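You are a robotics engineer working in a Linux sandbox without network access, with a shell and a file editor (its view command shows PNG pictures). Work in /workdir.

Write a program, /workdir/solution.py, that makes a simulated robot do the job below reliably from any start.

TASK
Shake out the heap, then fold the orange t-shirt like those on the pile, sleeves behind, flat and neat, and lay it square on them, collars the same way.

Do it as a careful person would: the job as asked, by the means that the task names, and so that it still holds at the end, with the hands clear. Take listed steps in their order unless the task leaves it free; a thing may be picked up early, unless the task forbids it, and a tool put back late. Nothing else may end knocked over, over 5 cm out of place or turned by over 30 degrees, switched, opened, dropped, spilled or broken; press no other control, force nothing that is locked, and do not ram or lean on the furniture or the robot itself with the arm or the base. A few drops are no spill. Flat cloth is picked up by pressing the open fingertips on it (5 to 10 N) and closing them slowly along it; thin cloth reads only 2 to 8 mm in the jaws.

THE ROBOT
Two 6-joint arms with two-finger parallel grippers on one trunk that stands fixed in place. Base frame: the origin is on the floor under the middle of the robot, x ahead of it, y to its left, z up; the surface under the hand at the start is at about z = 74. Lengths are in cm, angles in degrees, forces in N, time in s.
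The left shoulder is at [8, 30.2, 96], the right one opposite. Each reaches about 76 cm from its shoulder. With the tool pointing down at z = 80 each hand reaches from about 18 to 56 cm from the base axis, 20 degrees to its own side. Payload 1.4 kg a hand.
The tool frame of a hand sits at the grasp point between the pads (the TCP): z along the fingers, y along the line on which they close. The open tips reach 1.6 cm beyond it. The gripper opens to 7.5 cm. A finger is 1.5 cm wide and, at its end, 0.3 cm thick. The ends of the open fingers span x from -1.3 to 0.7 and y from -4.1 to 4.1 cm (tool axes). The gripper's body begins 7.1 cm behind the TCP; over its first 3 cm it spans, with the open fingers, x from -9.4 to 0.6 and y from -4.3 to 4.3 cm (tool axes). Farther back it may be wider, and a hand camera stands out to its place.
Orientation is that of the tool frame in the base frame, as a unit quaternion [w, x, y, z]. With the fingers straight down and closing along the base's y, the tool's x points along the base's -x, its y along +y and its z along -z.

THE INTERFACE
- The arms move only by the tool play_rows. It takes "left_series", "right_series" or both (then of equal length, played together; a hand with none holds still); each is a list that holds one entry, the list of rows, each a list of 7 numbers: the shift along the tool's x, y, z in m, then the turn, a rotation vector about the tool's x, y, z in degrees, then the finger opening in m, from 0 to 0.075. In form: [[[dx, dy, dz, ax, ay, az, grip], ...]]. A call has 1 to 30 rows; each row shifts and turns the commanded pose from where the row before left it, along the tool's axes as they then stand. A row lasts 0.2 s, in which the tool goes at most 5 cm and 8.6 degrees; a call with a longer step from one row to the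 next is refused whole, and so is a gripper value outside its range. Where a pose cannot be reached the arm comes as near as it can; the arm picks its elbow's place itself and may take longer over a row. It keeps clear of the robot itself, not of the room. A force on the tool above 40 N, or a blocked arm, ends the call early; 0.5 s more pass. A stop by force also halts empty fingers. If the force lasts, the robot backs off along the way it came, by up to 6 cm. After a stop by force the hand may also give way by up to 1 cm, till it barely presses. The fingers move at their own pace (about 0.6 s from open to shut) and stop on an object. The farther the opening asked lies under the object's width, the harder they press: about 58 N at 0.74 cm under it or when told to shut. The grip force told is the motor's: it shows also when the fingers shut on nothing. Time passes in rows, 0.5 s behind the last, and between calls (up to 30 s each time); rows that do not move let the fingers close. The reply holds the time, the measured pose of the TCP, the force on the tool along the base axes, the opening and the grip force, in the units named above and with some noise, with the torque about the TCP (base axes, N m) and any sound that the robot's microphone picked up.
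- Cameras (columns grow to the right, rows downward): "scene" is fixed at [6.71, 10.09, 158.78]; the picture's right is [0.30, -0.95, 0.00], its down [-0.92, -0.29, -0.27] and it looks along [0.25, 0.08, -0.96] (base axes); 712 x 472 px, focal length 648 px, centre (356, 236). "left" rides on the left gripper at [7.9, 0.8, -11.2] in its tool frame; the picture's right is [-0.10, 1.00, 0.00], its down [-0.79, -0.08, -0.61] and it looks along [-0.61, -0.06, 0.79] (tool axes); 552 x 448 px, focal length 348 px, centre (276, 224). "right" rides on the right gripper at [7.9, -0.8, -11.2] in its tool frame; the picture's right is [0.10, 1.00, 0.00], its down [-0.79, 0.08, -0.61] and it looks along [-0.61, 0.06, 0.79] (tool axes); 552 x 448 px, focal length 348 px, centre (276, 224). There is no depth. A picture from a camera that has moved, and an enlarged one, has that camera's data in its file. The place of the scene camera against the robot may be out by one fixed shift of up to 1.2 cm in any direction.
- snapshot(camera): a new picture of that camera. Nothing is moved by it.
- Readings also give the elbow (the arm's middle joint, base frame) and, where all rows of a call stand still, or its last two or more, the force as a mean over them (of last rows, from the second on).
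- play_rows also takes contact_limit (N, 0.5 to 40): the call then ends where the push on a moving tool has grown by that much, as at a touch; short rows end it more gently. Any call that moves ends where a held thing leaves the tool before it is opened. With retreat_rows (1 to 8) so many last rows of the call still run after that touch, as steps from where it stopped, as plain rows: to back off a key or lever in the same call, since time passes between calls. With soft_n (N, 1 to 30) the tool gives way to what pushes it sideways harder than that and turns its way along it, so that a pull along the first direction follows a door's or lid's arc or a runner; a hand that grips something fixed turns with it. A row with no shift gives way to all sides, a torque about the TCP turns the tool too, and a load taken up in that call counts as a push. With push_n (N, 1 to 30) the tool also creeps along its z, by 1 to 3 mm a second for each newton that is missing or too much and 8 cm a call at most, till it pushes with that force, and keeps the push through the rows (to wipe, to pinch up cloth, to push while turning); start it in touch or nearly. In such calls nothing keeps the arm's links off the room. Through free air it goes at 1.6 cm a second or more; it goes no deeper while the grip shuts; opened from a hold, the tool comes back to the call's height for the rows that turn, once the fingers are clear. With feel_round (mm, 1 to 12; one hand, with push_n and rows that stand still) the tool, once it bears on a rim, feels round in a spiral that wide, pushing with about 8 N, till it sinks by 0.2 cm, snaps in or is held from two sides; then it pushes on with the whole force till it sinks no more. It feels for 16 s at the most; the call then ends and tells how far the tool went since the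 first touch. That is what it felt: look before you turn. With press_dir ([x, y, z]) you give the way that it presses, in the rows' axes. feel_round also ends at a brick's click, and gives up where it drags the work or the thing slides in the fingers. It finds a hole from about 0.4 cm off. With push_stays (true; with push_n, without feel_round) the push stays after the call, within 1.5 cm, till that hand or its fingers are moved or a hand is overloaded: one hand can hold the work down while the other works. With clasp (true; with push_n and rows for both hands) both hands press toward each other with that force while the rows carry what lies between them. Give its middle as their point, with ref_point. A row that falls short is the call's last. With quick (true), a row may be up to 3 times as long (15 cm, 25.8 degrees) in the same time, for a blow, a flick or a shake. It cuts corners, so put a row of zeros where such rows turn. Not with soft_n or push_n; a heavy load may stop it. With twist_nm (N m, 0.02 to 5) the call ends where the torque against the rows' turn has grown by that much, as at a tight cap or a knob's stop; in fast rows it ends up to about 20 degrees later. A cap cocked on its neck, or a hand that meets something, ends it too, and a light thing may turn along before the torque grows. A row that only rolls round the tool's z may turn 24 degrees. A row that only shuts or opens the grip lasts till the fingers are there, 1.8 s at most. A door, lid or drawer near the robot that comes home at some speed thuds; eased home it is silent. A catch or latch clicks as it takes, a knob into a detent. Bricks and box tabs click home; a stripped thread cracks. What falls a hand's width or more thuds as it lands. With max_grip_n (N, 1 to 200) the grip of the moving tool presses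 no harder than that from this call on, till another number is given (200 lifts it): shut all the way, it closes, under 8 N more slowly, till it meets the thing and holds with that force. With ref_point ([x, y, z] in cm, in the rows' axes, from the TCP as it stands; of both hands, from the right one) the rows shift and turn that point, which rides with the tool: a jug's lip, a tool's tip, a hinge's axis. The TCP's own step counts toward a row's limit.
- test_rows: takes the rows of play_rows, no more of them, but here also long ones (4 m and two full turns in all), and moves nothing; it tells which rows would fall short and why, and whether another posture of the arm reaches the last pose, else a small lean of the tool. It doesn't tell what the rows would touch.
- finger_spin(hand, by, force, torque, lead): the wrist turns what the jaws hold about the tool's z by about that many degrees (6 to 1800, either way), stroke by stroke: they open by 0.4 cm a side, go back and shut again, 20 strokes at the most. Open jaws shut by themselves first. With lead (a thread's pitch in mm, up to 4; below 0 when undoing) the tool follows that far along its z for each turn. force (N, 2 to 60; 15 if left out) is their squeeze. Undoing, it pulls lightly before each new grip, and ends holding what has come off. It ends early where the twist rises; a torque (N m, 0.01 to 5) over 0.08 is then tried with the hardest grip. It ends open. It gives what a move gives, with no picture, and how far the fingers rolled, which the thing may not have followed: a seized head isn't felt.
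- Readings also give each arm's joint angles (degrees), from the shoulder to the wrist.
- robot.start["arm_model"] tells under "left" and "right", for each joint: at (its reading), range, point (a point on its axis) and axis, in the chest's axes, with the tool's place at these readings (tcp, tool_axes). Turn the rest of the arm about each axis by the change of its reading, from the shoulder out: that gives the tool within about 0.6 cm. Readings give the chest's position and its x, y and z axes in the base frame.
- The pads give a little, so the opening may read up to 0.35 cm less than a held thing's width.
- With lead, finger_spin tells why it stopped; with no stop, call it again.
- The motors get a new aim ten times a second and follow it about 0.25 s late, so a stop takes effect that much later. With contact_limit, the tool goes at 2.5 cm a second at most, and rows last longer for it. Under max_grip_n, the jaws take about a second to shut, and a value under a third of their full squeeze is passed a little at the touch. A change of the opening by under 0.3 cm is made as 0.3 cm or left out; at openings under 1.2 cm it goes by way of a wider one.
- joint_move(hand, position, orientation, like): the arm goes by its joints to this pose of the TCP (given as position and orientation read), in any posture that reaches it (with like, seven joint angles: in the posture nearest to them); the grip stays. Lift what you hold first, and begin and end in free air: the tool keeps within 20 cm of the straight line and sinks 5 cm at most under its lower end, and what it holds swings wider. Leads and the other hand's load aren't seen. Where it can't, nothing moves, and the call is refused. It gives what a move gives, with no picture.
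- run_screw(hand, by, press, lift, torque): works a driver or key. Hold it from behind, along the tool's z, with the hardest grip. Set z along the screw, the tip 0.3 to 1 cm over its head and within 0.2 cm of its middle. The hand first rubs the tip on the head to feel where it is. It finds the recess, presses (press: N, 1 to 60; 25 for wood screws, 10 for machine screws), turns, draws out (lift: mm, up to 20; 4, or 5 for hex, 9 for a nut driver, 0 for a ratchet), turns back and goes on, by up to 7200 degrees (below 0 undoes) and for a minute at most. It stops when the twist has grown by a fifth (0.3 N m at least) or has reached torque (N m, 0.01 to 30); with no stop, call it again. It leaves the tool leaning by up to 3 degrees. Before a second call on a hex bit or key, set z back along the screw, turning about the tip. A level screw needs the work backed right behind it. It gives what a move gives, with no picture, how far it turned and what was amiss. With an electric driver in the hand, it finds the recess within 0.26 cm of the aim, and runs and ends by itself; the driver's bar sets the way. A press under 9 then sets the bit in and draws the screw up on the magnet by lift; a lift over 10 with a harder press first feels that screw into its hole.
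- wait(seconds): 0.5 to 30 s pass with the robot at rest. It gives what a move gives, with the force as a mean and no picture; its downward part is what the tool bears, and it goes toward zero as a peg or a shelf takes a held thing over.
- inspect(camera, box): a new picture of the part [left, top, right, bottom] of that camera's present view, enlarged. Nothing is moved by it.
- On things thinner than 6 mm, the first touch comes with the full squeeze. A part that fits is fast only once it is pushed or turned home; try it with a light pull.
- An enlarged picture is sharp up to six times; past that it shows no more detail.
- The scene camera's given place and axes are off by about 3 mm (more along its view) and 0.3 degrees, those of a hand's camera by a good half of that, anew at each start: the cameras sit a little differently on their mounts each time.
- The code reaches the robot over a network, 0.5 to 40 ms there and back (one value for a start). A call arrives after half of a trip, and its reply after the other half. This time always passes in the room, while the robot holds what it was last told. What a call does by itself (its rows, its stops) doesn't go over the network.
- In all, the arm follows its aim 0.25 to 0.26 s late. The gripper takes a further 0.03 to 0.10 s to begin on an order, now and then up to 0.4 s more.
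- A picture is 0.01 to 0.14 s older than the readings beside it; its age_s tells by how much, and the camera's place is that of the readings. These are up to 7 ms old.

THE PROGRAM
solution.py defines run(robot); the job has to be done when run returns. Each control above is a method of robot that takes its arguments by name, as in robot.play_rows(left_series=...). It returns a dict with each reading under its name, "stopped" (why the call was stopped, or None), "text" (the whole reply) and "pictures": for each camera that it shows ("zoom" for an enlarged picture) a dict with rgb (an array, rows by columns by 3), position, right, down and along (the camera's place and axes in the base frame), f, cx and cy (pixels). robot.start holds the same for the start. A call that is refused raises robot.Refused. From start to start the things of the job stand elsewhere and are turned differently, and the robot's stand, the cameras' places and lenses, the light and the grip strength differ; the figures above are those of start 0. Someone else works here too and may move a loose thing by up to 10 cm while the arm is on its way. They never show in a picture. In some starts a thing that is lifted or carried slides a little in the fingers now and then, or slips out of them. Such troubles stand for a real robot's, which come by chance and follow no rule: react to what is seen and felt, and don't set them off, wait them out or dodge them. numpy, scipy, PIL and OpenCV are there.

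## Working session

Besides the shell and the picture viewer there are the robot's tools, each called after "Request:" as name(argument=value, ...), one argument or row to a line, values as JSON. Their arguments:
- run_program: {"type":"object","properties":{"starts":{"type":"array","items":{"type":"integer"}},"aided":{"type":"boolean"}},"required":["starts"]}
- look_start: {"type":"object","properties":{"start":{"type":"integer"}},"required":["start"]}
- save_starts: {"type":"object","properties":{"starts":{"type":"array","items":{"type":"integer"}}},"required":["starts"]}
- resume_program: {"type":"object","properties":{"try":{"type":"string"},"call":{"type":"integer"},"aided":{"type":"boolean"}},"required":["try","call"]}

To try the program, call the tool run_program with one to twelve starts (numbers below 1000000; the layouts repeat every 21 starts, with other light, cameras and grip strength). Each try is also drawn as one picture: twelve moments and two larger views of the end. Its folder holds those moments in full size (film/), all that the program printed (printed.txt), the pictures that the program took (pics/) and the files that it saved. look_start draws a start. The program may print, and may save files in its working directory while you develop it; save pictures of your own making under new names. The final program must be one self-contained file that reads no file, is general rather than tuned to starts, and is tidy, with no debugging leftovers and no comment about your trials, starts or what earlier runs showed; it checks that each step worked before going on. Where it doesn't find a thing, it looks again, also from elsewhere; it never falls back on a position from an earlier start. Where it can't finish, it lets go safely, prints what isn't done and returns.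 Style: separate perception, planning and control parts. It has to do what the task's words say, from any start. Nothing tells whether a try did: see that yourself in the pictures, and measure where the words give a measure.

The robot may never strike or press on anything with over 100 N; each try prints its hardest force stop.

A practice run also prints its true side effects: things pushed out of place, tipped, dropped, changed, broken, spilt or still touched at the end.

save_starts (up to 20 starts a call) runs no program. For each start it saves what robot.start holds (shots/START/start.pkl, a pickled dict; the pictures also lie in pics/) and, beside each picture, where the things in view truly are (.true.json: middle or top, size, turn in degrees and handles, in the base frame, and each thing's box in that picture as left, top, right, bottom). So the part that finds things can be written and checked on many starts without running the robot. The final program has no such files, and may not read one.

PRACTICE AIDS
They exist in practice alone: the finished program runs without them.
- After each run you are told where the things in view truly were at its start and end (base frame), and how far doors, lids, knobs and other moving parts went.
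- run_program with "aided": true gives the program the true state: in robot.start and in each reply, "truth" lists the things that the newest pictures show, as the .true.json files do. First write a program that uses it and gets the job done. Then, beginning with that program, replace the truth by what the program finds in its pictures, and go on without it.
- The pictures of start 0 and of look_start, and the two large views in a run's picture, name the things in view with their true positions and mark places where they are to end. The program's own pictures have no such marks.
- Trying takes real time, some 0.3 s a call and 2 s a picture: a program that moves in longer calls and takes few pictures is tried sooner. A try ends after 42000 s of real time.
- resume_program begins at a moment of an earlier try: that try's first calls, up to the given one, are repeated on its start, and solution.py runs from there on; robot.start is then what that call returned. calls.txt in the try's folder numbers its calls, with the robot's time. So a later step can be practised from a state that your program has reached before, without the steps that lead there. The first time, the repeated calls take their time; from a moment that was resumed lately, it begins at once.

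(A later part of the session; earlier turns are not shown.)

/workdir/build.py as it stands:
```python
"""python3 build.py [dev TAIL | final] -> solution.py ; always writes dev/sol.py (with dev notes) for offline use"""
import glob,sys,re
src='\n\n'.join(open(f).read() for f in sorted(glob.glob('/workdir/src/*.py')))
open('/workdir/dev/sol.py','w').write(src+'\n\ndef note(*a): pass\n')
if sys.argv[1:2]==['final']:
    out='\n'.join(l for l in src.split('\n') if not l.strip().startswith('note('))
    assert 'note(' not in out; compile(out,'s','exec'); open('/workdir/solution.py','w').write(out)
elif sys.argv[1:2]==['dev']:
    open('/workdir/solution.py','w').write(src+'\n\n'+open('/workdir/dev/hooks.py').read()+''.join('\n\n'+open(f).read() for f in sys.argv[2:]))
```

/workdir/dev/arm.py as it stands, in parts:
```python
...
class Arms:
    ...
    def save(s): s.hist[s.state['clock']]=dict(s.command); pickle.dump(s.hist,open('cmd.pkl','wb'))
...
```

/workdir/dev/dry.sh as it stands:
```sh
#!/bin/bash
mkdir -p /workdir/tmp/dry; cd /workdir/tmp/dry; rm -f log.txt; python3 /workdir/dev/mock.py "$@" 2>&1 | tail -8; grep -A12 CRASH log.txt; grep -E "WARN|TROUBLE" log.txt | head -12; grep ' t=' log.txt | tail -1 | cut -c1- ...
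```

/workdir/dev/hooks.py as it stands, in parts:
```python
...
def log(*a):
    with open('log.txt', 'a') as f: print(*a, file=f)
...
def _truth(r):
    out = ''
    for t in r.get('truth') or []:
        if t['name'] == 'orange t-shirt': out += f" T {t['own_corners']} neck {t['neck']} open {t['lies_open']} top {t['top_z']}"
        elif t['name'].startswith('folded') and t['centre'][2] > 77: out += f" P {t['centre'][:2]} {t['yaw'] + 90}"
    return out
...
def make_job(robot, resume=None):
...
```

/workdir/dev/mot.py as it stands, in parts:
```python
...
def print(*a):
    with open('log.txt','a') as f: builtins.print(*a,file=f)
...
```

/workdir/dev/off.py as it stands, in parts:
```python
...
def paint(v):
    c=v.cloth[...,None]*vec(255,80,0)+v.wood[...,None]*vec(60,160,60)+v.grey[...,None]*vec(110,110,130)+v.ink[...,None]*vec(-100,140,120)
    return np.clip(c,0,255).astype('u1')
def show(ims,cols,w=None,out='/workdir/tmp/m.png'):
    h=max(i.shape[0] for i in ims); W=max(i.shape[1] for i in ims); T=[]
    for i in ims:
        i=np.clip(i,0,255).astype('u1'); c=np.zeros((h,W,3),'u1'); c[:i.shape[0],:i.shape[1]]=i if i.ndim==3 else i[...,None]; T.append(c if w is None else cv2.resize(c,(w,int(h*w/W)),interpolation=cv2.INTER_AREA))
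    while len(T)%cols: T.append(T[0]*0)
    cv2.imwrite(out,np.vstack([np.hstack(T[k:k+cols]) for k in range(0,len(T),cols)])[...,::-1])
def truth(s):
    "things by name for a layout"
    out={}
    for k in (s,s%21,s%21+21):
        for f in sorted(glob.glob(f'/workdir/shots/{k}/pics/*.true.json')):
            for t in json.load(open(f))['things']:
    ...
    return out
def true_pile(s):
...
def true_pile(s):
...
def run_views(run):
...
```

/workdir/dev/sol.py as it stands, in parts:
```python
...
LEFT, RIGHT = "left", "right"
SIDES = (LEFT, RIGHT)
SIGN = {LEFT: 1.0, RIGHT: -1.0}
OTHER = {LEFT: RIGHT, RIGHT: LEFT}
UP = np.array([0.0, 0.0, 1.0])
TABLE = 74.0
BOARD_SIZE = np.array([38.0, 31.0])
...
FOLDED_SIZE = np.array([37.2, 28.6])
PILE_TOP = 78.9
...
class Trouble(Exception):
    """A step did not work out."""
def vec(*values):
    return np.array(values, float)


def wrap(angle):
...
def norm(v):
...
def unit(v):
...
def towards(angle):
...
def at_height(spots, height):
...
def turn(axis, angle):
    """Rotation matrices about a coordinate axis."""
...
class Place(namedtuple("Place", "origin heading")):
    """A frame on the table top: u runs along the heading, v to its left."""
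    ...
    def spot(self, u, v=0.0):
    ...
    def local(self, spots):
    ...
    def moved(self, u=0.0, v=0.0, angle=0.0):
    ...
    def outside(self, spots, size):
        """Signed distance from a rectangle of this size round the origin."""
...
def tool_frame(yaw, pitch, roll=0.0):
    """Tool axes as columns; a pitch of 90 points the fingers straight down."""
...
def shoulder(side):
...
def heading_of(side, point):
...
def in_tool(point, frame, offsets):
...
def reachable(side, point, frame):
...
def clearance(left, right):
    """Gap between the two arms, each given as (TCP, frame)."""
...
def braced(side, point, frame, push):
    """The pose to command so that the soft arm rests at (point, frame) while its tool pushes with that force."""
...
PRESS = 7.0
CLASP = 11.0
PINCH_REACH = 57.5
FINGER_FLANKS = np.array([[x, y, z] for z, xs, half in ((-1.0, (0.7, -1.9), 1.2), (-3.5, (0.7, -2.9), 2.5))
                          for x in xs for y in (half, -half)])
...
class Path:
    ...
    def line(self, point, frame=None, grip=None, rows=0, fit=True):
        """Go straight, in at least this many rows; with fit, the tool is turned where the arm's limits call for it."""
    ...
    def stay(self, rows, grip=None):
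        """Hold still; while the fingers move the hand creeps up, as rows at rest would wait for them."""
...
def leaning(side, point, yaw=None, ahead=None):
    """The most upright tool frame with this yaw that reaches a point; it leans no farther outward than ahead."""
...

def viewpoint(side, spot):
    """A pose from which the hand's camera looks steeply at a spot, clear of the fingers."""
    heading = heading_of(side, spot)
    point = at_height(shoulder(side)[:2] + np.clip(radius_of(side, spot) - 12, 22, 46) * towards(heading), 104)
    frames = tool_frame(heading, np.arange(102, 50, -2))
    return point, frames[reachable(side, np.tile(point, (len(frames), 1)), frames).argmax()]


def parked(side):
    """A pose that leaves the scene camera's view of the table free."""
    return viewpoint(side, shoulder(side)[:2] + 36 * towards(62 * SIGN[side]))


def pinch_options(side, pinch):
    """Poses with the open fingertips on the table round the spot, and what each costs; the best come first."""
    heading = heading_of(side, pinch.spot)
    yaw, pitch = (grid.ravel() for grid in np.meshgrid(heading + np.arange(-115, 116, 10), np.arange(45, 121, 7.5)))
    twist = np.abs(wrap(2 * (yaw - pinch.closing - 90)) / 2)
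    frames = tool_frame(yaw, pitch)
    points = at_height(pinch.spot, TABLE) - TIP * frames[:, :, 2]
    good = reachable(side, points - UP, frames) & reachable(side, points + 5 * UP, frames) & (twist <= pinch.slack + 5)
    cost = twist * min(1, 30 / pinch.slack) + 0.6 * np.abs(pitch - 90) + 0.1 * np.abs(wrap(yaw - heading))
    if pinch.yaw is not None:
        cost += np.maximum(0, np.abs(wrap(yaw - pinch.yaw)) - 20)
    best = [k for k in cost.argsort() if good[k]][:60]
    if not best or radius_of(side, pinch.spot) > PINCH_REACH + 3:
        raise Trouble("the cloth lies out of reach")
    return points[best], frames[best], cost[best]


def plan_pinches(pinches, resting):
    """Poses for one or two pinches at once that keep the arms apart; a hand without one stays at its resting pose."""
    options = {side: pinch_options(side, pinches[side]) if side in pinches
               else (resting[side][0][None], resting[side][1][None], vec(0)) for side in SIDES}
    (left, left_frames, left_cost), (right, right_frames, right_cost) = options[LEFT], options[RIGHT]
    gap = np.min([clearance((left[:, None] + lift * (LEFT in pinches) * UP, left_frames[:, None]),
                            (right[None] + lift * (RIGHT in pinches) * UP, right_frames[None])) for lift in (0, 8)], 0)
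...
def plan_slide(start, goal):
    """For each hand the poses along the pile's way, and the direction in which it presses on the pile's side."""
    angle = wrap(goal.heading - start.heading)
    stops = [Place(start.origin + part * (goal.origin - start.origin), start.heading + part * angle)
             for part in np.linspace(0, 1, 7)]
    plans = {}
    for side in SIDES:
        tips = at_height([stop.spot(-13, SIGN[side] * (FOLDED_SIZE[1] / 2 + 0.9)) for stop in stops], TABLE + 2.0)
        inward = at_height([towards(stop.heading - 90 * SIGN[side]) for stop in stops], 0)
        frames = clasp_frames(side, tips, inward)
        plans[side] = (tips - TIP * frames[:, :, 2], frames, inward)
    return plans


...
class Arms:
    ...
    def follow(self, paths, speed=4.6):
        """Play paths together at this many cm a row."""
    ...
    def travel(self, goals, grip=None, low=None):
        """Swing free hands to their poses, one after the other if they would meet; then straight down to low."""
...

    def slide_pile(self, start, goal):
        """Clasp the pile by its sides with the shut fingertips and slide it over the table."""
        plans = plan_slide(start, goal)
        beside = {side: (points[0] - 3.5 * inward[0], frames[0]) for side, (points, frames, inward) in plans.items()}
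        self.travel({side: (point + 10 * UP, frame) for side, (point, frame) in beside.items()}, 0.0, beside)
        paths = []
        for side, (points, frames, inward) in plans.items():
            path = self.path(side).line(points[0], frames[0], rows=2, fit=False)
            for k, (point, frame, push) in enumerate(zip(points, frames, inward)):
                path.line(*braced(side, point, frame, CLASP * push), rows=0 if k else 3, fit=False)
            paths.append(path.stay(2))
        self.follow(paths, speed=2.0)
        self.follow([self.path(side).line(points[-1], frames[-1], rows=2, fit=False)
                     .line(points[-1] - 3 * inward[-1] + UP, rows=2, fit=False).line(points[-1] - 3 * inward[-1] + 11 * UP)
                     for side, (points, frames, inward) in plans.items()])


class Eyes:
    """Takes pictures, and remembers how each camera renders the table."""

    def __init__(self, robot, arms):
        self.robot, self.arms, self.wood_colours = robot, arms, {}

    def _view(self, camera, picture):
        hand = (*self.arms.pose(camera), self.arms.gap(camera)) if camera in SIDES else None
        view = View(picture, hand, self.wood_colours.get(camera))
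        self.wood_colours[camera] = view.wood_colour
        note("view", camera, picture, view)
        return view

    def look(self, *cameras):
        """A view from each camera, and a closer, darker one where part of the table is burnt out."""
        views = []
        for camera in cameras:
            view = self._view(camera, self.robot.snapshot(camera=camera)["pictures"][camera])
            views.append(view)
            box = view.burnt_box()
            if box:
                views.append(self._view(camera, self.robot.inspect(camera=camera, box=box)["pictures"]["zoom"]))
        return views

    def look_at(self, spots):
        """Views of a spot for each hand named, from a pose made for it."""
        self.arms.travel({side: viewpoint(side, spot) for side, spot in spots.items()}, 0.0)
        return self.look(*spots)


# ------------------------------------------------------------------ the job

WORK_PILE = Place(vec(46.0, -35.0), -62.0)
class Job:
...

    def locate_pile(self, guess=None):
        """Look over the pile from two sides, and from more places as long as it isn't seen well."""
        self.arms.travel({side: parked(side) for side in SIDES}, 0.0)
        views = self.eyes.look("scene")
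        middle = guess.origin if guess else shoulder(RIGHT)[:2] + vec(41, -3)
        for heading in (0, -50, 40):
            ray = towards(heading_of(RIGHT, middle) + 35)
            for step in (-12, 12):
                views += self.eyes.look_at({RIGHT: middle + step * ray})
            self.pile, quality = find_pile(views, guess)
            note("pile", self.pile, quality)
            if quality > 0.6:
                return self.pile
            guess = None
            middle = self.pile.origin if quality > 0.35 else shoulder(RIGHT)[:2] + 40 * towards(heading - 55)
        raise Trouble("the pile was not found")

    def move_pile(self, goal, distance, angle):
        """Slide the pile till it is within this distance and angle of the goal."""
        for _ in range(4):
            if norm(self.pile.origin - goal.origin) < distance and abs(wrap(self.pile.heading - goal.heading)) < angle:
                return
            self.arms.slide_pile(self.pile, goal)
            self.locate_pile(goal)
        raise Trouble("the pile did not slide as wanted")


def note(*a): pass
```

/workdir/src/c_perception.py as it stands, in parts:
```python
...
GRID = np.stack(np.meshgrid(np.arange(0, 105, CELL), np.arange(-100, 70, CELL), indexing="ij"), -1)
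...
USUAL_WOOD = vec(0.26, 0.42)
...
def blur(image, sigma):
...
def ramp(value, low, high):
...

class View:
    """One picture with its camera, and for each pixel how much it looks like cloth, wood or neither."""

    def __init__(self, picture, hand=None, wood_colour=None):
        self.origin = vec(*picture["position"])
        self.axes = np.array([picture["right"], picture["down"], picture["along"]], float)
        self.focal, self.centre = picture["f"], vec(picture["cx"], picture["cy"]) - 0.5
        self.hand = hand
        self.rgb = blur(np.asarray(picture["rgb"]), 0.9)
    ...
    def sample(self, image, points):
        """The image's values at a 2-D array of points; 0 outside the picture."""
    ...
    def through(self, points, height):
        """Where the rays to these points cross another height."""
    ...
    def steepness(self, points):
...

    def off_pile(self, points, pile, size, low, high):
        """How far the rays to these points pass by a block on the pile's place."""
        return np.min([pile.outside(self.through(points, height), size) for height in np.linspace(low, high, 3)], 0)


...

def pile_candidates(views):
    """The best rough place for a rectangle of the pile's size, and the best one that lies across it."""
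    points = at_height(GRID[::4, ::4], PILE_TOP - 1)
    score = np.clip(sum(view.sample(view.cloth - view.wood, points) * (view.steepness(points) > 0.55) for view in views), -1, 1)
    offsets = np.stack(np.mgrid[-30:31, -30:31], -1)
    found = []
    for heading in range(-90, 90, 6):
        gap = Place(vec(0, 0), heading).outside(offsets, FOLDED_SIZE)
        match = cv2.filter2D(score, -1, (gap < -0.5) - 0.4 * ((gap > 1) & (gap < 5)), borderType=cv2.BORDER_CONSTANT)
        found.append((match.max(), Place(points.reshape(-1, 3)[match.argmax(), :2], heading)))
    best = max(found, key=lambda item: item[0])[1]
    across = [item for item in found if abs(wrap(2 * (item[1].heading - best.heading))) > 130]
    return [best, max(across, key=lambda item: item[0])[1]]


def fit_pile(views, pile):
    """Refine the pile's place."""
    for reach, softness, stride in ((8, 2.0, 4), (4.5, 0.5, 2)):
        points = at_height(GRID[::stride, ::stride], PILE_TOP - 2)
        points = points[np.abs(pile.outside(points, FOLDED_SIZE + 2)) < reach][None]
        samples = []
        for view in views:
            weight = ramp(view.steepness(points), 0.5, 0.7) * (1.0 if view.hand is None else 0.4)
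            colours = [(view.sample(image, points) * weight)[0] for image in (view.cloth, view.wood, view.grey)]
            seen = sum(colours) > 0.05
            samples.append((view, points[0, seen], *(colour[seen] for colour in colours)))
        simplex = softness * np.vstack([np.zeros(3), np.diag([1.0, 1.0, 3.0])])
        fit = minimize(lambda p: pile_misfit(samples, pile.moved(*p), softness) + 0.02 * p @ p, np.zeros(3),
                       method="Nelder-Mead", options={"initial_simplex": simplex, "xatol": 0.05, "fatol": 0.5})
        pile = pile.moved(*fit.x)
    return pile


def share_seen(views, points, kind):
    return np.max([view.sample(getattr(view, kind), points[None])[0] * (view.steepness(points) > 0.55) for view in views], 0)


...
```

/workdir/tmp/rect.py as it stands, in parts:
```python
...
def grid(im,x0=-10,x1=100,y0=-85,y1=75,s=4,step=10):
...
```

```bash
cd /workdir && python3 - <<'E'
s=open('src/d_planning.py').read()
a=s.index('def viewpoint('); b=s.index('def pinch_options(')
s=s[:a]+'''def parked(side):
    """A pose that leaves the scene camera's view of the table free."""
    point = at_height(shoulder(side)[:2] + 26 * towards(62 * SIGN[side]), 100)
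    return point, leaning(side, point)


def viewpoint(side, spots, other):
    """The pose from which the hand's camera sees most of these spots steeply, past the fingers and without glare."""
    radius, swing, height, tilt, twist = (grid.ravel() for grid in np.meshgrid(
        np.arange(22, 50, 5), np.arange(-45, 46, 11.25), (97, 103, 109), (-8, 0, 10, 20, 30), np.arange(-100, 101, 25)))
    heading = heading_of(side, spots.mean(0)) + swing
    points = shoulder(side) * vec(1, 1, 0) + np.column_stack([(radius * towards(heading)).T, height])
    frames = turn(2, heading) @ turn(1, -tilt) @ tool_frame(twist, 90)
    good = reachable(side, points, frames)
    points, frames, twist = points[good], frames[good], twist[good]
    mount, axes = HAND_CAMERA[side]
    rays = at_height(spots, TABLE + 2) - in_tool(points, frames, mount[None])
    right, down, along = np.moveaxis(rays @ frames @ axes.T, -1, 0)
    right, down = np.abs(right) / np.maximum(along, 0.1), down / np.maximum(along, 0.1)
    free = (right < 0.7) & (down > -0.56) & (down < 0.28) & (right > 0.08 + 0.6 * (down + 0.17))
    score = (free * ramp(-unit(rays)[..., 2], 0.5, 0.8) * (1 - 0.6 * glare(rays))).mean(1) - 0.0005 * np.abs(twist)
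    best = score.argsort()[::-1][:200]
    poses = {side: (points[best], frames[best]), OTHER[side]: other[:2]}
    best = best[(clearance(poses[LEFT], poses[RIGHT]) > 5).argmax()]
    return points[best], frames[best]


'''+s[b:]
s=s.replace('''CLASP = 11.0''','''CLASP = 8.0''')
s=s.replace('''FINGER_FLANKS =''','''HAND_CAMERA = {side: (vec(7.9, 0.8 * sign, -11.2), np.array([[-0.1 * sign, 1, 0], [-0.79, -0.08 * sign, -0.61],
                                                             [-0.61, -0.06 * sign, 0.79]])) for side, sign in SIGN.items()}
FINGER_FLANKS =''')
s=s.replace("(FOLDED_SIZE[1] / 2 + 0.9)) for stop in stops], TABLE + 2.0)","(BOARD_SIZE[1] / 2 + 0.5)) for stop in stops], TABLE + 0.3)")
open('src/d_planning.py','w').write(s)

s=open('src/c_perception.py').read()
s=s.replace('''class View:''','''def glare(rays):
    """How much a ray's slant toward the light behind the table may wash colours out (0 to 1)."""
    return ramp(rays[..., 0] / np.maximum(-rays[..., 2], 1e-6), 0.3, 0.75)


class View:''')
s=s.replace('''    def off_pile(''','''    def evidence(self, points):
        """Cloth, wood and grey at a 2-D array of points, each weighted by how far this view can be trusted there."""
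        trust = ramp(self.steepness(points), 0.5, 0.75) * (1.0 if self.hand is None else 0.4)
        pale = trust * (1 - 0.8 * glare(points - self.origin))
        return np.array([trust * self.sample(self.cloth, points), pale * self.sample(self.wood, points),
                         pale * self.sample(self.grey, points)])

    def off_pile(''')
s=s.replace('''    score = np.clip(sum(view.sample(view.cloth - view.wood, points) * (view.steepness(points) > 0.55) for view in views), -1, 1)
''','''    score = cloth_vote(views, points).astype(np.float32)
''')
s=s.replace('''def pile_candidates(''','''def cloth_vote(views, points):
    """From 1 where the views agree on cloth to -1 where they agree on wood; 0 where neither is seen."""
    cloth, wood, _ = sum(view.evidence(points) for view in views)
    return (cloth - wood) / (cloth + wood + 0.05)


def pile_candidates(''')
s=s.replace('''            weight = ramp(view.steepness(points), 0.5, 0.7) * (1.0 if view.hand is None else 0.4)
            colours = [(view.sample(image, points) * weight)[0] for image in (view.cloth, view.wood, view.grey)]
            seen = sum(colours) > 0.05
            samples.append((view, points[0, seen], *(colour[seen] for colour in colours)))
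''','''            colours = view.evidence(points)[:, 0]
            seen = colours.sum(0) > 0.02
            samples.append((view, points[0, seen], *colours[:, seen]))
''')
a=s.index('def share_seen(')
s=s[:a]+'''def lettering(views, pile):
    """How much the tint varies where the pile's print would be."""
    points = at_height([[pile.spot(u, v) for v in np.arange(-7, 7, 0.3)] for u in np.arange(-11, -4, 0.3)], PILE_TOP)
    spreads, weights = [], []
    for view in views:
        seen = view.sample(view.cloth + view.wood, points) > 0.5
        spreads.append(np.abs(np.diff(view.sample(view.tint[..., 0], points)[::3], axis=0))[seen[:-3:3] & seen[3::3]].sum())
        weights.append(seen.sum() / 3)
    return sum(spreads) / (sum(weights) + 1)


def find_pile(views, guess=None):
    """The pile's place, heading toward its collars, and how much of its rim was seen to fit (0 to 1)."""
    points = GRID[::2, ::2]
    fits = []
    for start in [guess] if guess else pile_candidates(views):
        pile = fit_pile(views, start)
        rim = at_height(points[np.abs(pile.outside(points, FOLDED_SIZE) + 2.5) < 1], PILE_TOP)
        round_it = at_height(points[np.abs(pile.outside(points, BOARD_SIZE) - 3) < 1], TABLE)
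        fits.append(((cloth_vote(views, rim[None]) > 0).mean() * (cloth_vote(views, round_it[None]) < -0.2).mean() ** 0.5, pile))
    quality, pile = max(fits, key=lambda fit: fit[0])
    if guess is None:
        note("lettering", 100 * lettering(views, pile), 100 * lettering(views, pile.moved(angle=180)))
        pile = max(pile, pile.moved(angle=180), key=lambda place: lettering(views, place))
    return Place(pile.origin, wrap(pile.heading)), quality
'''
open('src/c_perception.py','w').write(s)

s=open('src/e_control.py').read()
a=s.index('    def look_at(')
s=s[:a]+'''    def look_at(self, spots):
        """Views of some spots for each hand named, from a pose made for them."""
        goals = {}
        for side in spots:
            goals[side] = viewpoint(side, spots[side], goals.get(OTHER[side], self.arms.command[OTHER[side]]))
        self.arms.travel(goals, 0.0)
        return self.look(*spots)
'''
a=s.index('    def slide_pile('); b=s.index('class Eyes')
s=s[:a]+'''    def slide_pile(self, start, goal):
        """Set the shut fingertips on the table, clasp the board by its edges and slide it with the pile."""
        plans = plan_slide(start, goal)
        beside = {side: (points[0] - 3 * inward[0], frames[0]) for side, (points, frames, inward) in plans.items()}
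        self.travel({side: (point + 11 * UP, frame) for side, (point, frame) in beside.items()}, 0.0,
                    {side: (point + 1.5 * UP, frame) for side, (point, frame) in beside.items()})
        paths = []
        for side, (points, frames, inward) in plans.items():
            path = self.path(side).line(*braced(side, *beside[side], -3 * UP), rows=4, fit=False)
            for point, frame, push in zip(points, frames, inward):
                path.line(*braced(side, point, frame, CLASP * push - 3 * UP), fit=False)
            paths.append(path.stay(2))
        self.follow(paths, speed=2.0)
        self.follow(self.path(side).line(points[-1] - inward[-1], frames[-1], rows=2, fit=False)
                    .line(points[-1] - 3 * inward[-1] + 2 * UP, rows=1, fit=False).line(points[-1] - 3 * inward[-1] + 12 * UP)
                    for side, (points, frames, inward) in plans.items())


'''+s[b:]
open('src/e_control.py','w').write(s)

s=open('src/f_task.py').read()
a=s.index('    def locate_pile('); b=s.index('    def move_pile(')
s=s[:a]+'''    def locate_pile(self, guess=None):
        """Look over the pile, and again from elsewhere as long as it isn't seen well."""
        self.arms.travel({side: parked(side) for side in SIDES}, 0.0)
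        views = self.eyes.look("scene")
        searched = [Place(shoulder(RIGHT)[:2] + 40 * towards(heading), 0.0) for heading in (-5, -55, 40)]
        place = guess or searched.pop(0)
        for _ in range(5):
            spots = np.array([place.spot(u, v) for u in np.linspace(-20, 20, 7) for v in np.linspace(-17, 17, 6)])
            unseen = np.abs(cloth_vote(views, at_height(spots, TABLE + 2)[None])[0]) < 0.6
            views += self.eyes.look_at({RIGHT: np.concatenate([spots, spots[unseen], spots[unseen]])})
            self.pile, quality = find_pile(views, guess)
            note("pile", self.pile, quality)
            if quality > 0.7:
                return self.pile
            guess, place = None, self.pile if quality > 0.35 or not searched else searched.pop(0)
        raise Trouble("the pile was not found")

'''+s[b:]
open('src/f_task.py','w').write(s)
s=open('dev/hooks.py').read()
s=s.replace('''        elif t['name'].startswith('folded') and t['centre'][2] > 77: out += f" P {t['centre'][:2]} {t['yaw'] + 90}"''','''        elif t['name'].startswith(('folded', 'shirt board')): out += f" P{t['centre'][2]:.0f} {t['centre'][:2]} {t['yaw'] + 90}"''')
s=s.replace('''if t['name'] == 'orange t-shirt': out +=''','''if t['name'] == 'orange t-shirt' and _os.environ.get('NOT'): pass
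        elif t['name'] == 'orange t-shirt': out +=''')
open('dev/hooks.py','w').write(s)
E
cat > dev/t_pile.py <<'E'
def go(robot):
    _os.environ['NOT'] = '1'
    job = make_job(robot)
    job.home = job.locate_pile()
    job.arms.slide_pile(job.pile, WORK_PILE); job.locate_pile(WORK_PILE)
    job.arms.slide_pile(job.pile, job.home); job.locate_pile(job.home)
E
python3 build.py dev dev/t_pile.py; for s in 0 10 18 ; do echo == $s; bash dev/dry.sh $s /workdir/tmp/fake.py; done; grep look_at tmp/dry/log.txt | cut -c1-100
cat > tmp/t7.py <<'E'
import sys; sys.path.insert(0,'/workdir/dev')
from off import *
import sol; sol.note=lambda *a: print(*np.round(a[1:],2),end=' | ')
for d in sorted(glob.glob('runs/031_*')):
    s=int(d.split('start')[1]); P=true_pile(s); R=run_views(d[5:]); R=[r for r in R if r['call']<=9]; V=[r['load']() for r in R]
    t=time.time(); p,q=find_pile(V); print(s,p.origin-P.origin if P else p,round(p.heading-(P.heading if P else 0),1),round(q,2),round(time.time()-t,2))
E
python3 tmp/t7.py
```

```text
== 0
#17 [travel<look_at<locate_pile] 0s t=32.6 | r [ 42.6 -24.4 
== 10
#17 [travel<look_at<locate_pile] 0s t=34.2 | r [ 52.  -39.7 
== 18
WARN reach slide_pile left [ 22.  -18.3  73. ] 7 -5.1
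#20 [travel<look_at<locate_pile] 0s t=35.6 | r [ 38.  -30.8 
#4 [travel<look_at<locate_pile] 0s t=4.6 | r [ 38.  -48.6 109. ] e[0. 0. 0.] 0d F[0 0 0] g0.3
#12 [travel<look_at<locate_pile] 0s t=20.5 | r [ 40.9 -42.4 109. ] e[0. 0. 0.] 0d F[0 0 0] g0.3
#20 [travel<look_at<locate_pile] 0s t=35.6 | r [ 38.  -30.8 109. ] e[-0.  0.  0.] 0d F[0 0 0] g0.3
4.24 2.03 | 0 [-0.6  0.6] -3.7 0.65 1.05
4.54 3.2 | 1 [-0.5  0.5] -2.1 0.62 0.95
5.23 0.83 | 10 [-0.3 -1.2] -1.0 0.82 0.76
3.93 2.51 | 16 [-0.   0.1] -2.3 0.73 1.12
4.92 0.91 | 17 Place(origin=array([ 43.3, -35.8]), heading=np.float64(-5.039633441849645)) -5.0 0.83 0.63
4.25 1.59 | 18 [-3.7 -1.2] -1.7 0.33 0.72
2.7 2.04 | 19 [ 0.  -0.5] -1.3 0.36 0.7
5.62 0.77 | 20 Place(origin=array([ 48. , -34.5]), heading=np.float64(-10.439877212095695)) -10.4 0.67 0.66
4.06 1.91 | 26 [-1.3 -0.2] -1.6 0.86 1.16
3.74 2.53 | 3 [-0.   0.8] -2.4 0.65 0.67
5.18 0.96 | 6 Place(origin=array([ 51. , -35.7]), heading=np.float64(-11.293189957737411)) -11.3 0.71 0.81
0.0 2.08 | 9 [-28.9  53.5] 180.7 0.2 0.59
```

```bash
cd /workdir && python3 - <<'E'
s=open('src/c_perception.py').read()
s=s.replace('''        pile = max(pile, pile.moved(angle=180), key=lambda place: lettering(views, place))
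''','''        pile = pile.moved(angle=180 * (lettering(views, pile.moved(angle=180)) > 1.5 * lettering(views, pile)))
''')
open('src/c_perception.py','w').write(s)
E
python3 build.py dev dev/t_pile.py
```

```text
(no output)
```

Request:
run_program(
  starts=[0,1,3,9,10,18,19,26],
  aided=true,
)

```text
start 0: the program ran to its end; ended at 16 s after 9 calls; force stops 1, the hardest at 41 N; side effects: shirt board is still touched; picture: runs/032_start0/film.png
truly, at the start (base frame, cm): orange t-shirt middle [32.4, 16.4, 78.6], its own corners (two of the hem, then the upper outer ends) [[42.2, 12.1, 74.2], [39.0, 14.0, 74.1], [42.0, 20.3, 77.0], [41.9, 18.9, 74.4]], the middle of its top edge [26.6, 18.5, 81.9], 12% lying open
truly, at the end (base frame, cm): orange t-shirt middle [32.4, 16.4, 78.6], its own corners (two of the hem, then the upper outer ends) [[42.2, 12.1, 74.2], [39.0, 14.0, 74.1], [42.0, 20.3, 77.0], [41.9, 18.9, 74.4]], the middle of its top edge [26.6, 18.5, 81.9], 12% lying open; folded orange t-shirt middle [47.6, -37.5, 76.0], turned -112.0 degrees; folded orange t-shirt middle [48.0, -38.3, 77.9], turned -110.0 degrees; shirt board middle [48.0, -37.9, 74.5], turned -111.0 degrees

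start 1: the program ran to its end; ended at 16 s after 11 calls; force stops 1, the hardest at 40 N; side effects: promo pile is still touched; picture: runs/032_start1/film.png
truly, at the start (base frame, cm): orange t-shirt middle [32.4, 16.4, 78.6], its own corners (two of the hem, then the upper outer ends) [[42.2, 12.1, 74.2], [39.0, 14.0, 74.1], [42.0, 20.3, 77.0], [41.9, 18.9, 74.4]], the middle of its top edge [26.6, 18.5, 81.9], 12% lying open; folded orange t-shirt middle [45.9, -33.7, 77.9], turned -79.0 degrees; folded orange t-shirt middle [45.2, -33.2, 76.0], turned -82.0 degrees
truly, at the end (base frame, cm): orange t-shirt middle [32.4, 16.4, 78.6], its own corners (two of the hem, then the upper outer ends) [[42.2, 12.1, 74.2], [39.0, 14.0, 74.1], [42.0, 20.3, 77.0], [41.9, 18.9, 74.4]], the middle of its top edge [26.6, 18.5, 81.9], 12% lying open; folded orange t-shirt middle [45.5, -32.7, 76.0], turned -82.0 degrees; shirt board middle [45.5, -32.5, 74.5], turned -82.0 degrees; folded orange t-shirt middle [46.1, -33.2, 77.9], turned -80.0 degrees

start 3: the program ran to its end; ended at 18 s after 10 calls; force stops 1, the hardest at 40 N; side effects: shirt board is still touched; picture: runs/032_start3/film.png
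truly, at the start (base frame, cm): orange t-shirt middle [31.4, 23.5, 78.1], its own corners (two of the hem, then the upper outer ends) [[21.9, 22.2, 74.9], [32.2, 25.7, 74.1], [22.7, 12.8, 74.8], [23.8, 29.9, 74.1]], the middle of its top edge [42.0, 20.1, 74.4], 12% lying open; folded orange t-shirt middle [49.6, -30.2, 77.9], turned -73.0 degrees; folded orange t-shirt middle [48.8, -29.8, 76.0], turned -76.0 degrees; shirt board middle [49.4, -30.0, 74.5], turned -75.0 degrees
truly, at the end (base frame, cm): orange t-shirt middle [31.4, 23.5, 78.1], its own corners (two of the hem, then the upper outer ends) [[21.9, 22.2, 74.9], [32.2, 25.7, 74.1], [22.7, 12.8, 74.8], [23.8, 29.9, 74.1]], the middle of its top edge [42.0, 20.1, 74.4], 12% lying open; folded orange t-shirt middle [47.6, -29.7, 76.0], turned -89.0 degrees; folded orange t-shirt middle [48.2, -30.2, 77.9], turned -86.0 degrees; shirt board middle [48.3, -30.5, 74.5], turned -88.0 degrees

start 9: the program ran to its end; ended at 18 s after 11 calls; force stops 1, the hardest at 47 N; side effects: shirt board is still touched; picture: runs/032_start9/film.png
truly, at the start (base frame, cm): orange t-shirt middle [31.6, 17.6, 78.6], its own corners (two of the hem, then the upper outer ends) [[21.8, 21.9, 74.2], [25.0, 20.0, 74.1], [22.0, 13.7, 77.0], [22.1, 15.1, 74.4]], the middle of its top edge [37.4, 15.5, 81.9], 12% lying open; folded orange t-shirt middle [49.4, -35.4, 77.9], turned -109.0 degrees; folded orange t-shirt middle [49.0, -34.6, 76.0], turned -111.0 degrees; shirt board middle [49.4, -35.1, 74.5], turned -110.0 degrees
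truly, at the end (base frame, cm): orange t-shirt middle [31.6, 17.6, 78.6], its own corners (two of the hem, then the upper outer ends) [[21.8, 21.9, 74.2], [25.0, 20.0, 74.1], [22.0, 13.7, 77.0], [22.1, 15.1, 74.4]], the middle of its top edge [37.4, 15.5, 81.9], 12% lying open; folded orange t-shirt middle [51.2, -32.6, 76.0], turned -119.0 degrees; shirt board middle [51.7, -33.0, 74.5], turned -119.0 degrees; folded orange t-shirt middle [51.5, -33.4, 77.9], turned -117.0 degrees

start 10: the program ran to its end; ended at 15 s after 7 calls; force stops 1, the hardest at 40 N; side effects: shirt board was pushed out of place; picture: runs/032_start10/film.png
truly, at the start (base frame, cm): orange t-shirt middle [37.6, 20.5, 78.1], its own corners (two of the hem, then the upper outer ends) [[47.1, 21.8, 74.9], [36.8, 18.3, 74.1], [46.3, 31.2, 74.8], [45.2, 14.1, 74.1]], the middle of its top edge [27.0, 23.9, 74.4], 12% lying open; folded orange t-shirt middle [58.8, -26.4, 77.9], turned -70.0 degrees; folded orange t-shirt middle [58.1, -26.1, 76.0], turned -72.0 degrees; shirt board middle [58.6, -26.3, 74.5], turned -71.0 degrees
truly, at the end (base frame, cm): orange t-shirt middle [37.6, 20.5, 78.1], its own corners (two of the hem, then the upper outer ends) [[47.1, 21.8, 74.9], [36.8, 18.3, 74.1], [46.3, 31.2, 74.8], [45.2, 14.1, 74.1]], the middle of its top edge [27.0, 23.9, 74.4], 12% lying open; folded orange t-shirt middle [51.0, -32.7, 76.0], turned -115.0 degrees; shirt board middle [51.5, -33.4, 74.5], turned -114.0 degrees; folded orange t-shirt middle [51.4, -33.4, 77.9], turned -112.0 degrees

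start 18: the program ran to its end; ended at 14 s after 17 calls; force stops 0; side effects: none; picture: runs/032_start18/film.png
truly, at the start (base frame, cm): orange t-shirt middle [27.6, 15.5, 78.1], its own corners (two of the hem, then the upper outer ends) [[37.1, 16.8, 74.9], [26.8, 13.3, 74.1], [36.3, 26.2, 74.8], [35.2, 9.1, 74.1]], the middle of its top edge [17.0, 18.9, 74.4], 12% lying open
truly, at the end (base frame, cm): orange t-shirt middle [27.6, 15.5, 78.1], its own corners (two of the hem, then the upper outer ends) [[37.1, 16.8, 74.9], [26.8, 13.3, 74.1], [36.3, 26.2, 74.8], [35.2, 9.1, 74.1]], the middle of its top edge [17.0, 18.9, 74.4], 12% lying open; folded orange t-shirt middle [39.6, -36.6, 77.9], turned -77.0 degrees; folded orange t-shirt middle [38.8, -36.2, 76.0], turned -80.0 degrees; shirt board middle [39.4, -36.4, 74.5], turned -78.0 degrees

start 19: the program ran to its end; ended at 16 s after 13 calls; force stops 0; side effects: none; picture: runs/032_start19/film.png
truly, at the start (base frame, cm): orange t-shirt middle [31.4, 23.5, 78.1], its own corners (two of the hem, then the upper outer ends) [[21.9, 22.2, 74.9], [32.3, 25.7, 74.1], [22.8, 12.8, 74.8], [23.9, 29.9, 74.1]], the middle of its top edge [42.0, 20.0, 74.4], 12% lying open; folded orange t-shirt middle [46.1, -31.6, 77.9], turned -66.0 degrees; folded orange t-shirt middle [45.4, -31.3, 76.0], turned -68.0 degrees; shirt board middle [45.9, -31.4, 74.5], turned -67.0 degrees
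truly, at the end (base frame, cm): orange t-shirt middle [31.4, 23.5, 78.1], its own corners (two of the hem, then the upper outer ends) [[21.9, 22.2, 74.9], [32.3, 25.7, 74.1], [22.8, 12.8, 74.8], [23.9, 29.9, 74.1]], the middle of its top edge [42.0, 20.0, 74.4], 12% lying open

start 26: the program ran to its end; ended at 11 s after 8 calls; force stops 1, the hardest at 40 N; side effects: none; picture: runs/032_start26/film.png
truly, at the start (base frame, cm): orange t-shirt middle [27.6, 20.5, 78.1], its own corners (two of the hem, then the upper outer ends) [[37.1, 21.8, 74.9], [26.8, 18.3, 74.1], [36.3, 31.2, 74.8], [35.2, 14.1, 74.1]], the middle of its top edge [17.0, 23.9, 74.4], 12% lying open; folded orange t-shirt middle [46.4, -31.7, 77.9], turned -77.0 degrees; folded orange t-shirt middle [45.7, -31.3, 76.0], turned -79.0 degrees; shirt board middle [46.2, -31.5, 74.5], turned -78.0 degrees
truly, at the end (base frame, cm): orange t-shirt middle [27.6, 20.5, 78.1], its own corners (two of the hem, then the upper outer ends) [[37.1, 21.8, 74.9], [26.8, 18.3, 74.1], [36.3, 31.2, 74.8], [35.2, 14.1, 74.1]], the middle of its top edge [17.0, 23.9, 74.4], 12% lying open; folded orange t-shirt middle [45.8, -31.5, 76.0], turned -79.0 degrees; shirt board middle [46.2, -31.5, 74.5], turned -78.0 degrees; folded orange t-shirt middle [46.5, -31.9, 77.9], turned -76.0 degrees
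```

```bash
cd /workdir && for d in runs/032_*; do echo "== $d"; grep -E "TROUBLE|CRASH|WARN|!|pile \(|lettering|see.*P7|\[slide" $d/log.txt | cut -c1-200 | awk '!/\[slide/ || (++n%2==1)'; done
```

```text
== runs/032_start0
#2 see scene P78 [47.3, -39.5] -17.0 P76 [46.9, -38.7] -19.0 P74 [47.2, -39.2] -18.0
   lettering 5.2 3.09
   pile (46.7,-38.9,-22.3) 0.57
   lettering 5.02 2.86
   pile (47.1,-38.7,-20.3) 0.79
#9 [slide_pile] 4s t=15.8 | l [ 41.4 -18.   76.7] e[-4.9 -1.6  6.2] 17d F[-5  4  1] g0.0 | r [ 29.3 -47.4  75.6] e[  0.5 -14.9  -0.7] 28d F[-1 -1  0] g0.0
    ! stops so far: 1, the hardest at 41 N
    ! stopped in row 17 (right hand): the force on the tool passed its limit at 41 N (the readings are from after the stop); the commanded pose is now the measured one
TROUBLE a move ended early: stopped in row 17 (right hand): the force on the tool passed its limit at 41 N (the readings are from after the stop); the commanded pose is now the measured one
== runs/032_start1
#2 see scene P78 [45.9, -33.7] 11.0 P76 [45.2, -33.2] 8.0 P74 [45.7, -33.5] 10.0
   lettering 4.48 3.28
   pile (46.1,-32.9,9.3) 0.66
   lettering 4.69 3.21
   pile (45.7,-32.9,8.9) 0.71
#11 [slide_pile] 2s t=15.5 | l [ 31.  -20.2  77.9] e[-15.2  -3.6   7.3] 16d F[1 1 1] g0.0 | r [ 35.4 -52.   76.4] e[  6.3 -19.5   0.2] 19d F[-4  3  2] g0.0
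    ! stops so far: 1, the hardest at 40 N
    ! stopped in row 11 (right hand): the force on the tool passed its limit at 40 N (the readings are from after the stop); the commanded pose is now the measured one
TROUBLE a move ended early: stopped in row 11 (right hand): the force on the tool passed its limit at 40 N (the readings are from after the stop); the commanded pose is now the measured one
== runs/032_start10
#4 see right P78 [58.8, -26.4] 20.0 P76 [58.1, -26.1] 18.0 P74 [58.6, -26.3] 19.0
   lettering 5.04 0.81
   pile (58.6,-27.8,19.1) 0.85
#6 [slide_pile] 7s t=13.8 | l [ 41.4 -13.1  75.5] e[-4.8  3.5  4.9] 20d F[-5 20 28] g0.0 | r [ 33.9 -43.7  75.4] e[  4.4 -11.5  -1.2] 27d F[ -4 -25   3] g0.0
    ! stops so far: 1, the hardest at 40 N
    ! stopped in row 5 (left hand): the force on the tool passed its limit at 40 N (the readings are from after the stop); the commanded pose is now the measured one
TROUBLE a move ended early: stopped in row 5 (left hand): the force on the tool passed its limit at 40 N (the readings are from after the stop); the commanded pose is now the measured one
== runs/032_start18
#2 see scene P78 [39.6, -36.6] 13.0 P76 [38.8, -36.2] 10.0 P74 [39.4, -36.4] 12.0
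   lettering 4.32 1.89
   pile (35.2,-38.2,12.9) 0.31
   lettering 5.09 2.57
   pile (39.3,-37.3,12.7) 0.46
   lettering 4.83 3.06
   pile (38.9,-37.0,10.9) 0.61
   lettering 5.0 3.12
   pile (38.9,-36.9,10.3) 0.67
   lettering 5.03 3.18
   pile (38.9,-36.9,10.0) 0.67
TROUBLE the pile was not found
== runs/032_start19
#2 see scene P78 [46.1, -31.6] 24.0 P76 [45.4, -31.3] 22.0 P74 [45.9, -31.4] 23.0
   lettering 2.15 1.83
   pile (21.8,23.5,27.3) 0.22
   lettering 2.15 1.83
   pile (21.8,23.5,27.3) 0.22
   lettering 0.72 1.9
   pile (21.9,24.0,-158.2) 0.22
   lettering 0.0 1.82
   pile (21.9,24.6,-162.5) 0.21
   lettering 0.0 1.87
   pile (21.9,24.8,-163.4) 0.2
TROUBLE the pile was not found
== runs/032_start26
#2 see scene P78 [46.4, -31.7] 13.0 P76 [45.7, -31.3] 11.0 P74 [46.2, -31.5] 12.0
   lettering 4.07 1.91
   pile (45.1,-31.7,11.6) 0.89
#8 [slide_pile] 3s t=11.5 | l [ 30.  -19.5  77.8] e[-16.2  -2.9   7.2] 16d F[ 1 -1  0] g0.0 | r [ 35.6 -50.8  76. ] e[  6.3 -18.4  -0.2] 18d F[-2  3  2] g0.0
    ! stops so far: 1, the hardest at 40 N
    ! stopped in row 12 (right hand): the force on the tool passed its limit at 40 N (the readings are from after the stop); the commanded pose is now the measured one
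TROUBLE a move ended early: stopped in row 12 (right hand): the force on the tool passed its limit at 40 N (the readings are from after the stop); the commanded pose is now the measured one
== runs/032_start3
#4 see right P78 [49.6, -30.2] 17.0 P76 [48.8, -29.8] 14.0 P74 [49.4, -30.0] 15.0
   lettering 5.35 0.85
   pile (49.6,-29.4,14.7) 0.68
   lettering 4.22 1.27
   pile (49.2,-29.4,13.8) 0.7
#9 [slide_pile] 6s t=16.8 | l [ 37.9 -14.7  75.8] e[-8.3  1.9  5.2] 24d F[-13  19  27] g0.0 | r [ 33.8 -44.9  75.3] e[  5.  -12.4  -1. ] 30d F[ -6 -25   8] g0.0
    ! stops so far: 1, the hardest at 40 N
    ! stopped in row 3 (left hand): the force on the tool passed its limit at 40 N (the readings are from after the stop); the commanded pose is now the measured one
TROUBLE a move ended early: stopped in row 3 (left hand): the force on the tool passed its limit at 40 N (the readings are from after the stop); the commanded pose is now the measured one
== runs/032_start9
#2 see scene P78 [49.4, -35.4] -19.0 P76 [49.0, -34.6] -21.0 P74 [49.4, -35.1] -20.0
   lettering 3.77 1.5
   pile (49.6,-34.3,-20.9) 0.59
   lettering 3.82 1.46
   pile (49.7,-34.2,-21.1) 0.7
#10 [slide_pile] 5s t=17.1 | l [ 45.  -14.9  75.7] e[-1.3  1.6  5.1] 11d F[-10  19  18] g0.0 | r [ 30.9 -43.7  75.4] e[  2.1 -11.2  -0.9] 26d F[-13 -27  20] g0.0
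    ! stops so far: 1, the hardest at 47 N
    ! stopped in row 4 (right hand): the force on the tool passed its limit at 47 N (the readings are from after the stop); the commanded pose is now the measured one
TROUBLE a move ended early: stopped in row 4 (right hand): the force on the tool passed its limit at 47 N (the readings are from after the stop); the commanded pose is now the measured one
```

```bash
cd /workdir; cat > tmp/t8.py <<'E'
import sys; sys.path.insert(0,'/workdir/dev')
from off import *
ims=[]
for run in ('032_start19','032_start18','032_start0'):
    R=run_views(run); V=[r['load']() for r in R]; H=[v for v,r in zip(V,R) if r['camera']=='right']
    vt=cloth_vote(V[:4],at_height(GRID,78)); im=np.stack([128+127*vt,128-60*vt,128-np.abs(vt)*100],-1)[::-1,::-1]
    ims+=[cv2.resize(V[0].rgb,(552,366)),cv2.resize(paint(V[0]),(552,366)),H[0].rgb,paint(H[0]),cv2.resize(im.astype('u1'),(552,341))]
show(ims,5,360)
E
rm -f tmp/m.png; python3 tmp/t8.py
```

```text
(no output)
```

View /workdir/tmp/m.png

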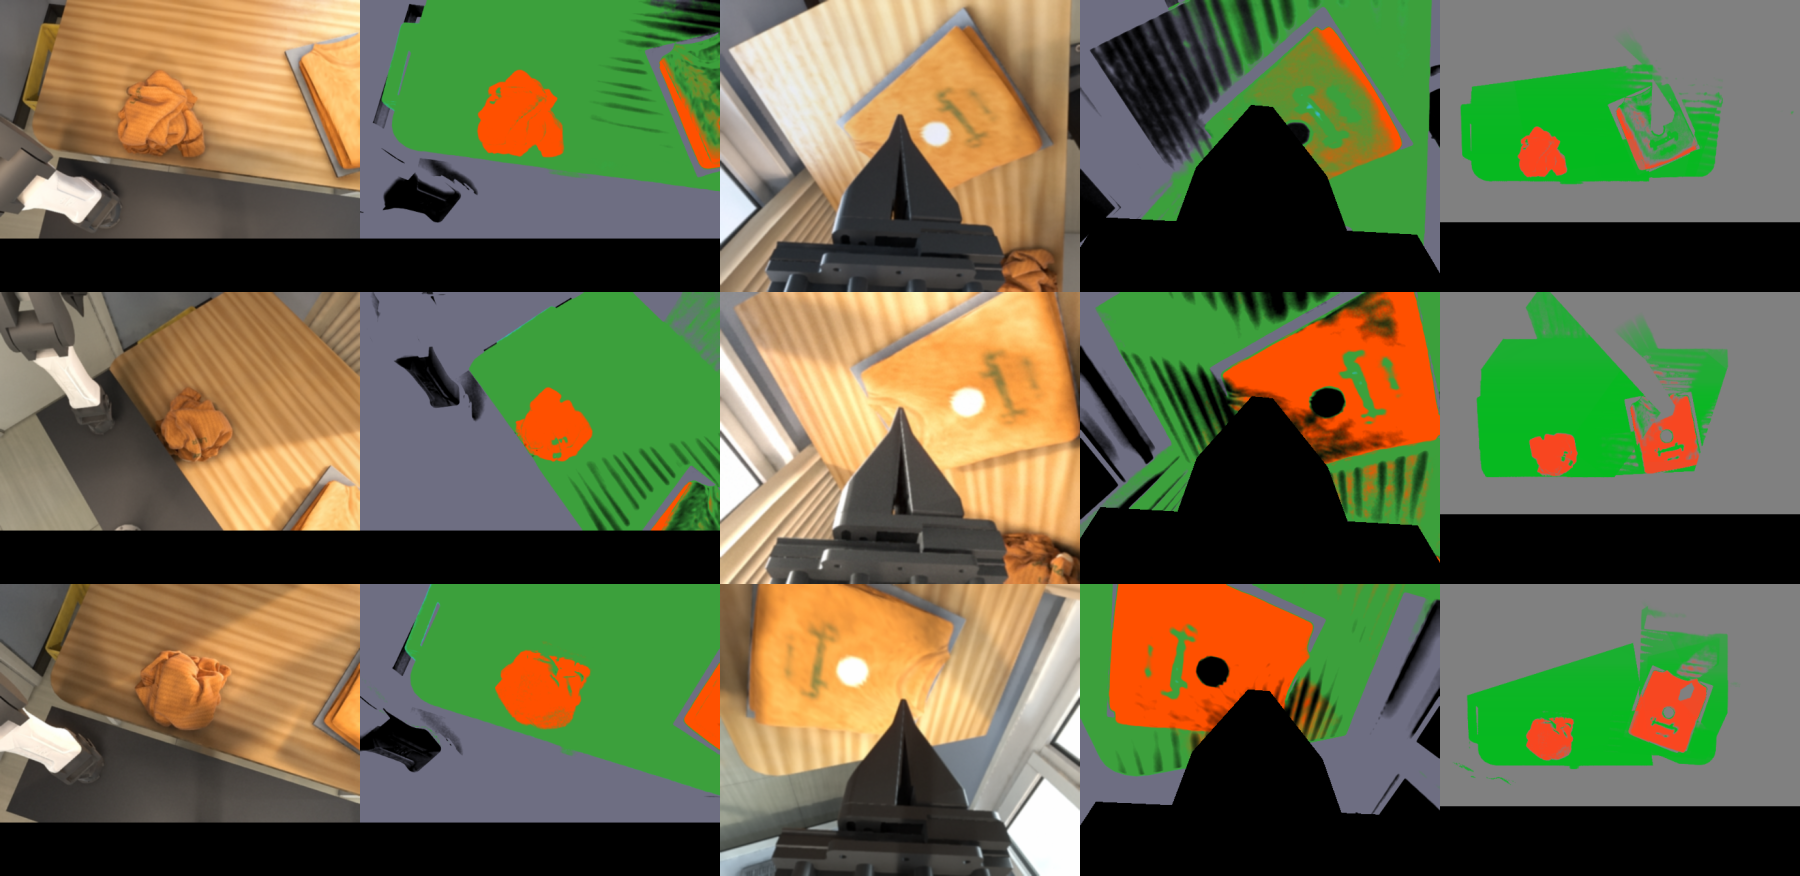

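```bash
cd /workdir && cat > tmp/t9.py <<'E'
import sys; sys.path.insert(0,'/workdir/dev')
from off import *
G=at_height(GRID[::2,::2],74); C=0.5
def mean(im,w,s): 
    return blur(im*(w[...,None] if im.ndim==3 else w),s/C)/((blur(w,s/C)+1e-4)[...,None] if im.ndim==3 else blur(w,s/C)+1e-4)
def features(v,ref):
    rgb=v.sample(blur(v.rgb,1.0),G); free=(v.sample(v.free,G)>.99)*(v.steepness(G)>.45)*1.0
    L=np.log(rgb+14); tint=np.stack([L[...,0]-L[...,1],L[...,1]-L[...,2]],-1)-ref; red,green=rgb[...,0],rgb[...,1]
    warm=free*(tint[...,1]>-.33)*(tint[...,0]+.3*ramp(red,225,248)>-.2)*(red>45)
    band=mean(L[...,2],warm,.5)-mean(L[...,2],warm,1.3)
    gx,gy=np.gradient(band); mag=np.hypot(gx,gy)+1e-6; w=np.minimum(mag/.012,1)**2
    c,s=w*(gx*gx-gy*gy)/mag**2,w*2*gx*gy/mag**2
    grain=np.hypot(mean(c,warm,2.0),mean(s,warm,2.0))
    burnt=ramp(red,225,248)
    def orange(t,g): 
        a=t[...,0]-.15*t[...,1]+.03*ramp(g,110,160); return a+burnt*(t[...,1]+.16*ramp(g,160,225)-.05-a)
    o=orange(tint,green)
    w=warm*ramp(grain,.25,.45)*ramp(o,.13,.07)
    for it in range(2):
        near=blur(w,3/C); far=blur(w,10/C)
        loc=(blur(o*w,3/C)+.3*blur(o*w,10/C))/(near+.3*far+.01)
        w=w*ramp(o-loc,.1,.05)
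    return dict(o=o,loc=loc,grain=grain,warm=warm,burnt=burnt,green=green,rgb=rgb,tint=tint)
if __name__=='__main__':
    D=[]; ims=[]; rng=np.random.default_rng(0)
    for d in sorted(glob.glob('runs/031_*')+glob.glob('runs/032_*')):
        s=int(d.split('start')[1]); P=true_pile(s)
        if P is None: continue
        heap=vec(*truth(s)['orange t-shirt']['centre'][:2])
        for k,r in enumerate([r for r in run_views(d[5:]) if r['state']['job']['home'] is None][:6]):
            v=r['load'](); f=features(v,USUAL_WOOD if r['wood'] is None else r['wood']); T=v.through(G,79); l=P.local(T)
            clo=(P.outside(T,FOLDED_SIZE)<-2.5)&~((np.abs(l[...,1])<9)&(l[...,0]>-14)&(l[...,0]<6))
            tab=(v.off_pile(G,P,BOARD_SIZE,74,79)>2.5)&(norm(v.through(G,82)[...,:2]-heap)>22)&(norm(G[...,:2]-heap)>19)&(G[...,0]>27)&(G[...,0]<80)&(G[...,1]>-57)&(G[...,1]<48)
            ok=(f['warm']>0)&(v.steepness(G)>.6)&(f['green']<232)
            for y,m in ((1,clo&ok),(0,tab&ok)):
                X=np.stack([f[n][m] for n in ('o','loc','grain','burnt','green')],-1); X=X[rng.permutation(len(X))[:1500]]; D.append(np.c_[X,np.full(len(X),y)])
            if (d[5:],k) in (('032_start19',0),('032_start19',2),('032_start0',1),('031_start16',2),('031_start9',3),('032_start18',2)):
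                c=lambda a:(a*f['warm'])[30:190,70:320][::-1,::-1]
                ims+=[f['rgb'][30:190,70:320][::-1,::-1],c(f['grain']*300),c(128+f['o']*500),c(128+(f['o']-f['loc'])*500)]
    D=np.concatenate(D); np.save('tmp/pix.npy',D); y=D[:,-1]
    def fit(X,name):
        X=np.c_[X,np.ones(len(X))]; w=np.zeros(X.shape[1])
        for _ in range(25):
            p=1/(1+np.exp(-np.clip(X@w,-30,30))); w+=np.linalg.solve((X.T*(p*(1-p)))@X+1e-3*np.eye(len(w)),X.T@(y-p))
        print(name,'miss cloth %.3f false cloth %.4f'%((p[y==1]<.5).mean(),(p[y==0]>.5).mean()),(w/w[0]).round(3).tolist(),round(w[0]))
    fit(D[:,:1],'abs'); fit(D[:,:2],'loc'); fit(D[:,[0,2]],'grain'); fit(D[:,:3],'both'); fit(np.c_[D[:,:4],ramp(D[:,4],160,225)],'all')
    show(ims,8)
E
rm -f tmp/m.png; python3 tmp/t9.py
```

```text
abs miss cloth 0.178 false cloth 0.0388 [1.0, -0.069] 33
loc miss cloth 0.186 false cloth 0.0127 [1.0, -0.879, -0.044] 48
grain miss cloth 0.093 false cloth 0.0402 [1.0, -0.509, 0.235] 21
both miss cloth 0.095 false cloth 0.0357 [1.0, -0.73, -0.343, 0.152] 29
all miss cloth 0.087 false cloth 0.0343 [1.0, -0.555, -0.302, -0.007, 0.075, 0.106] 32
```

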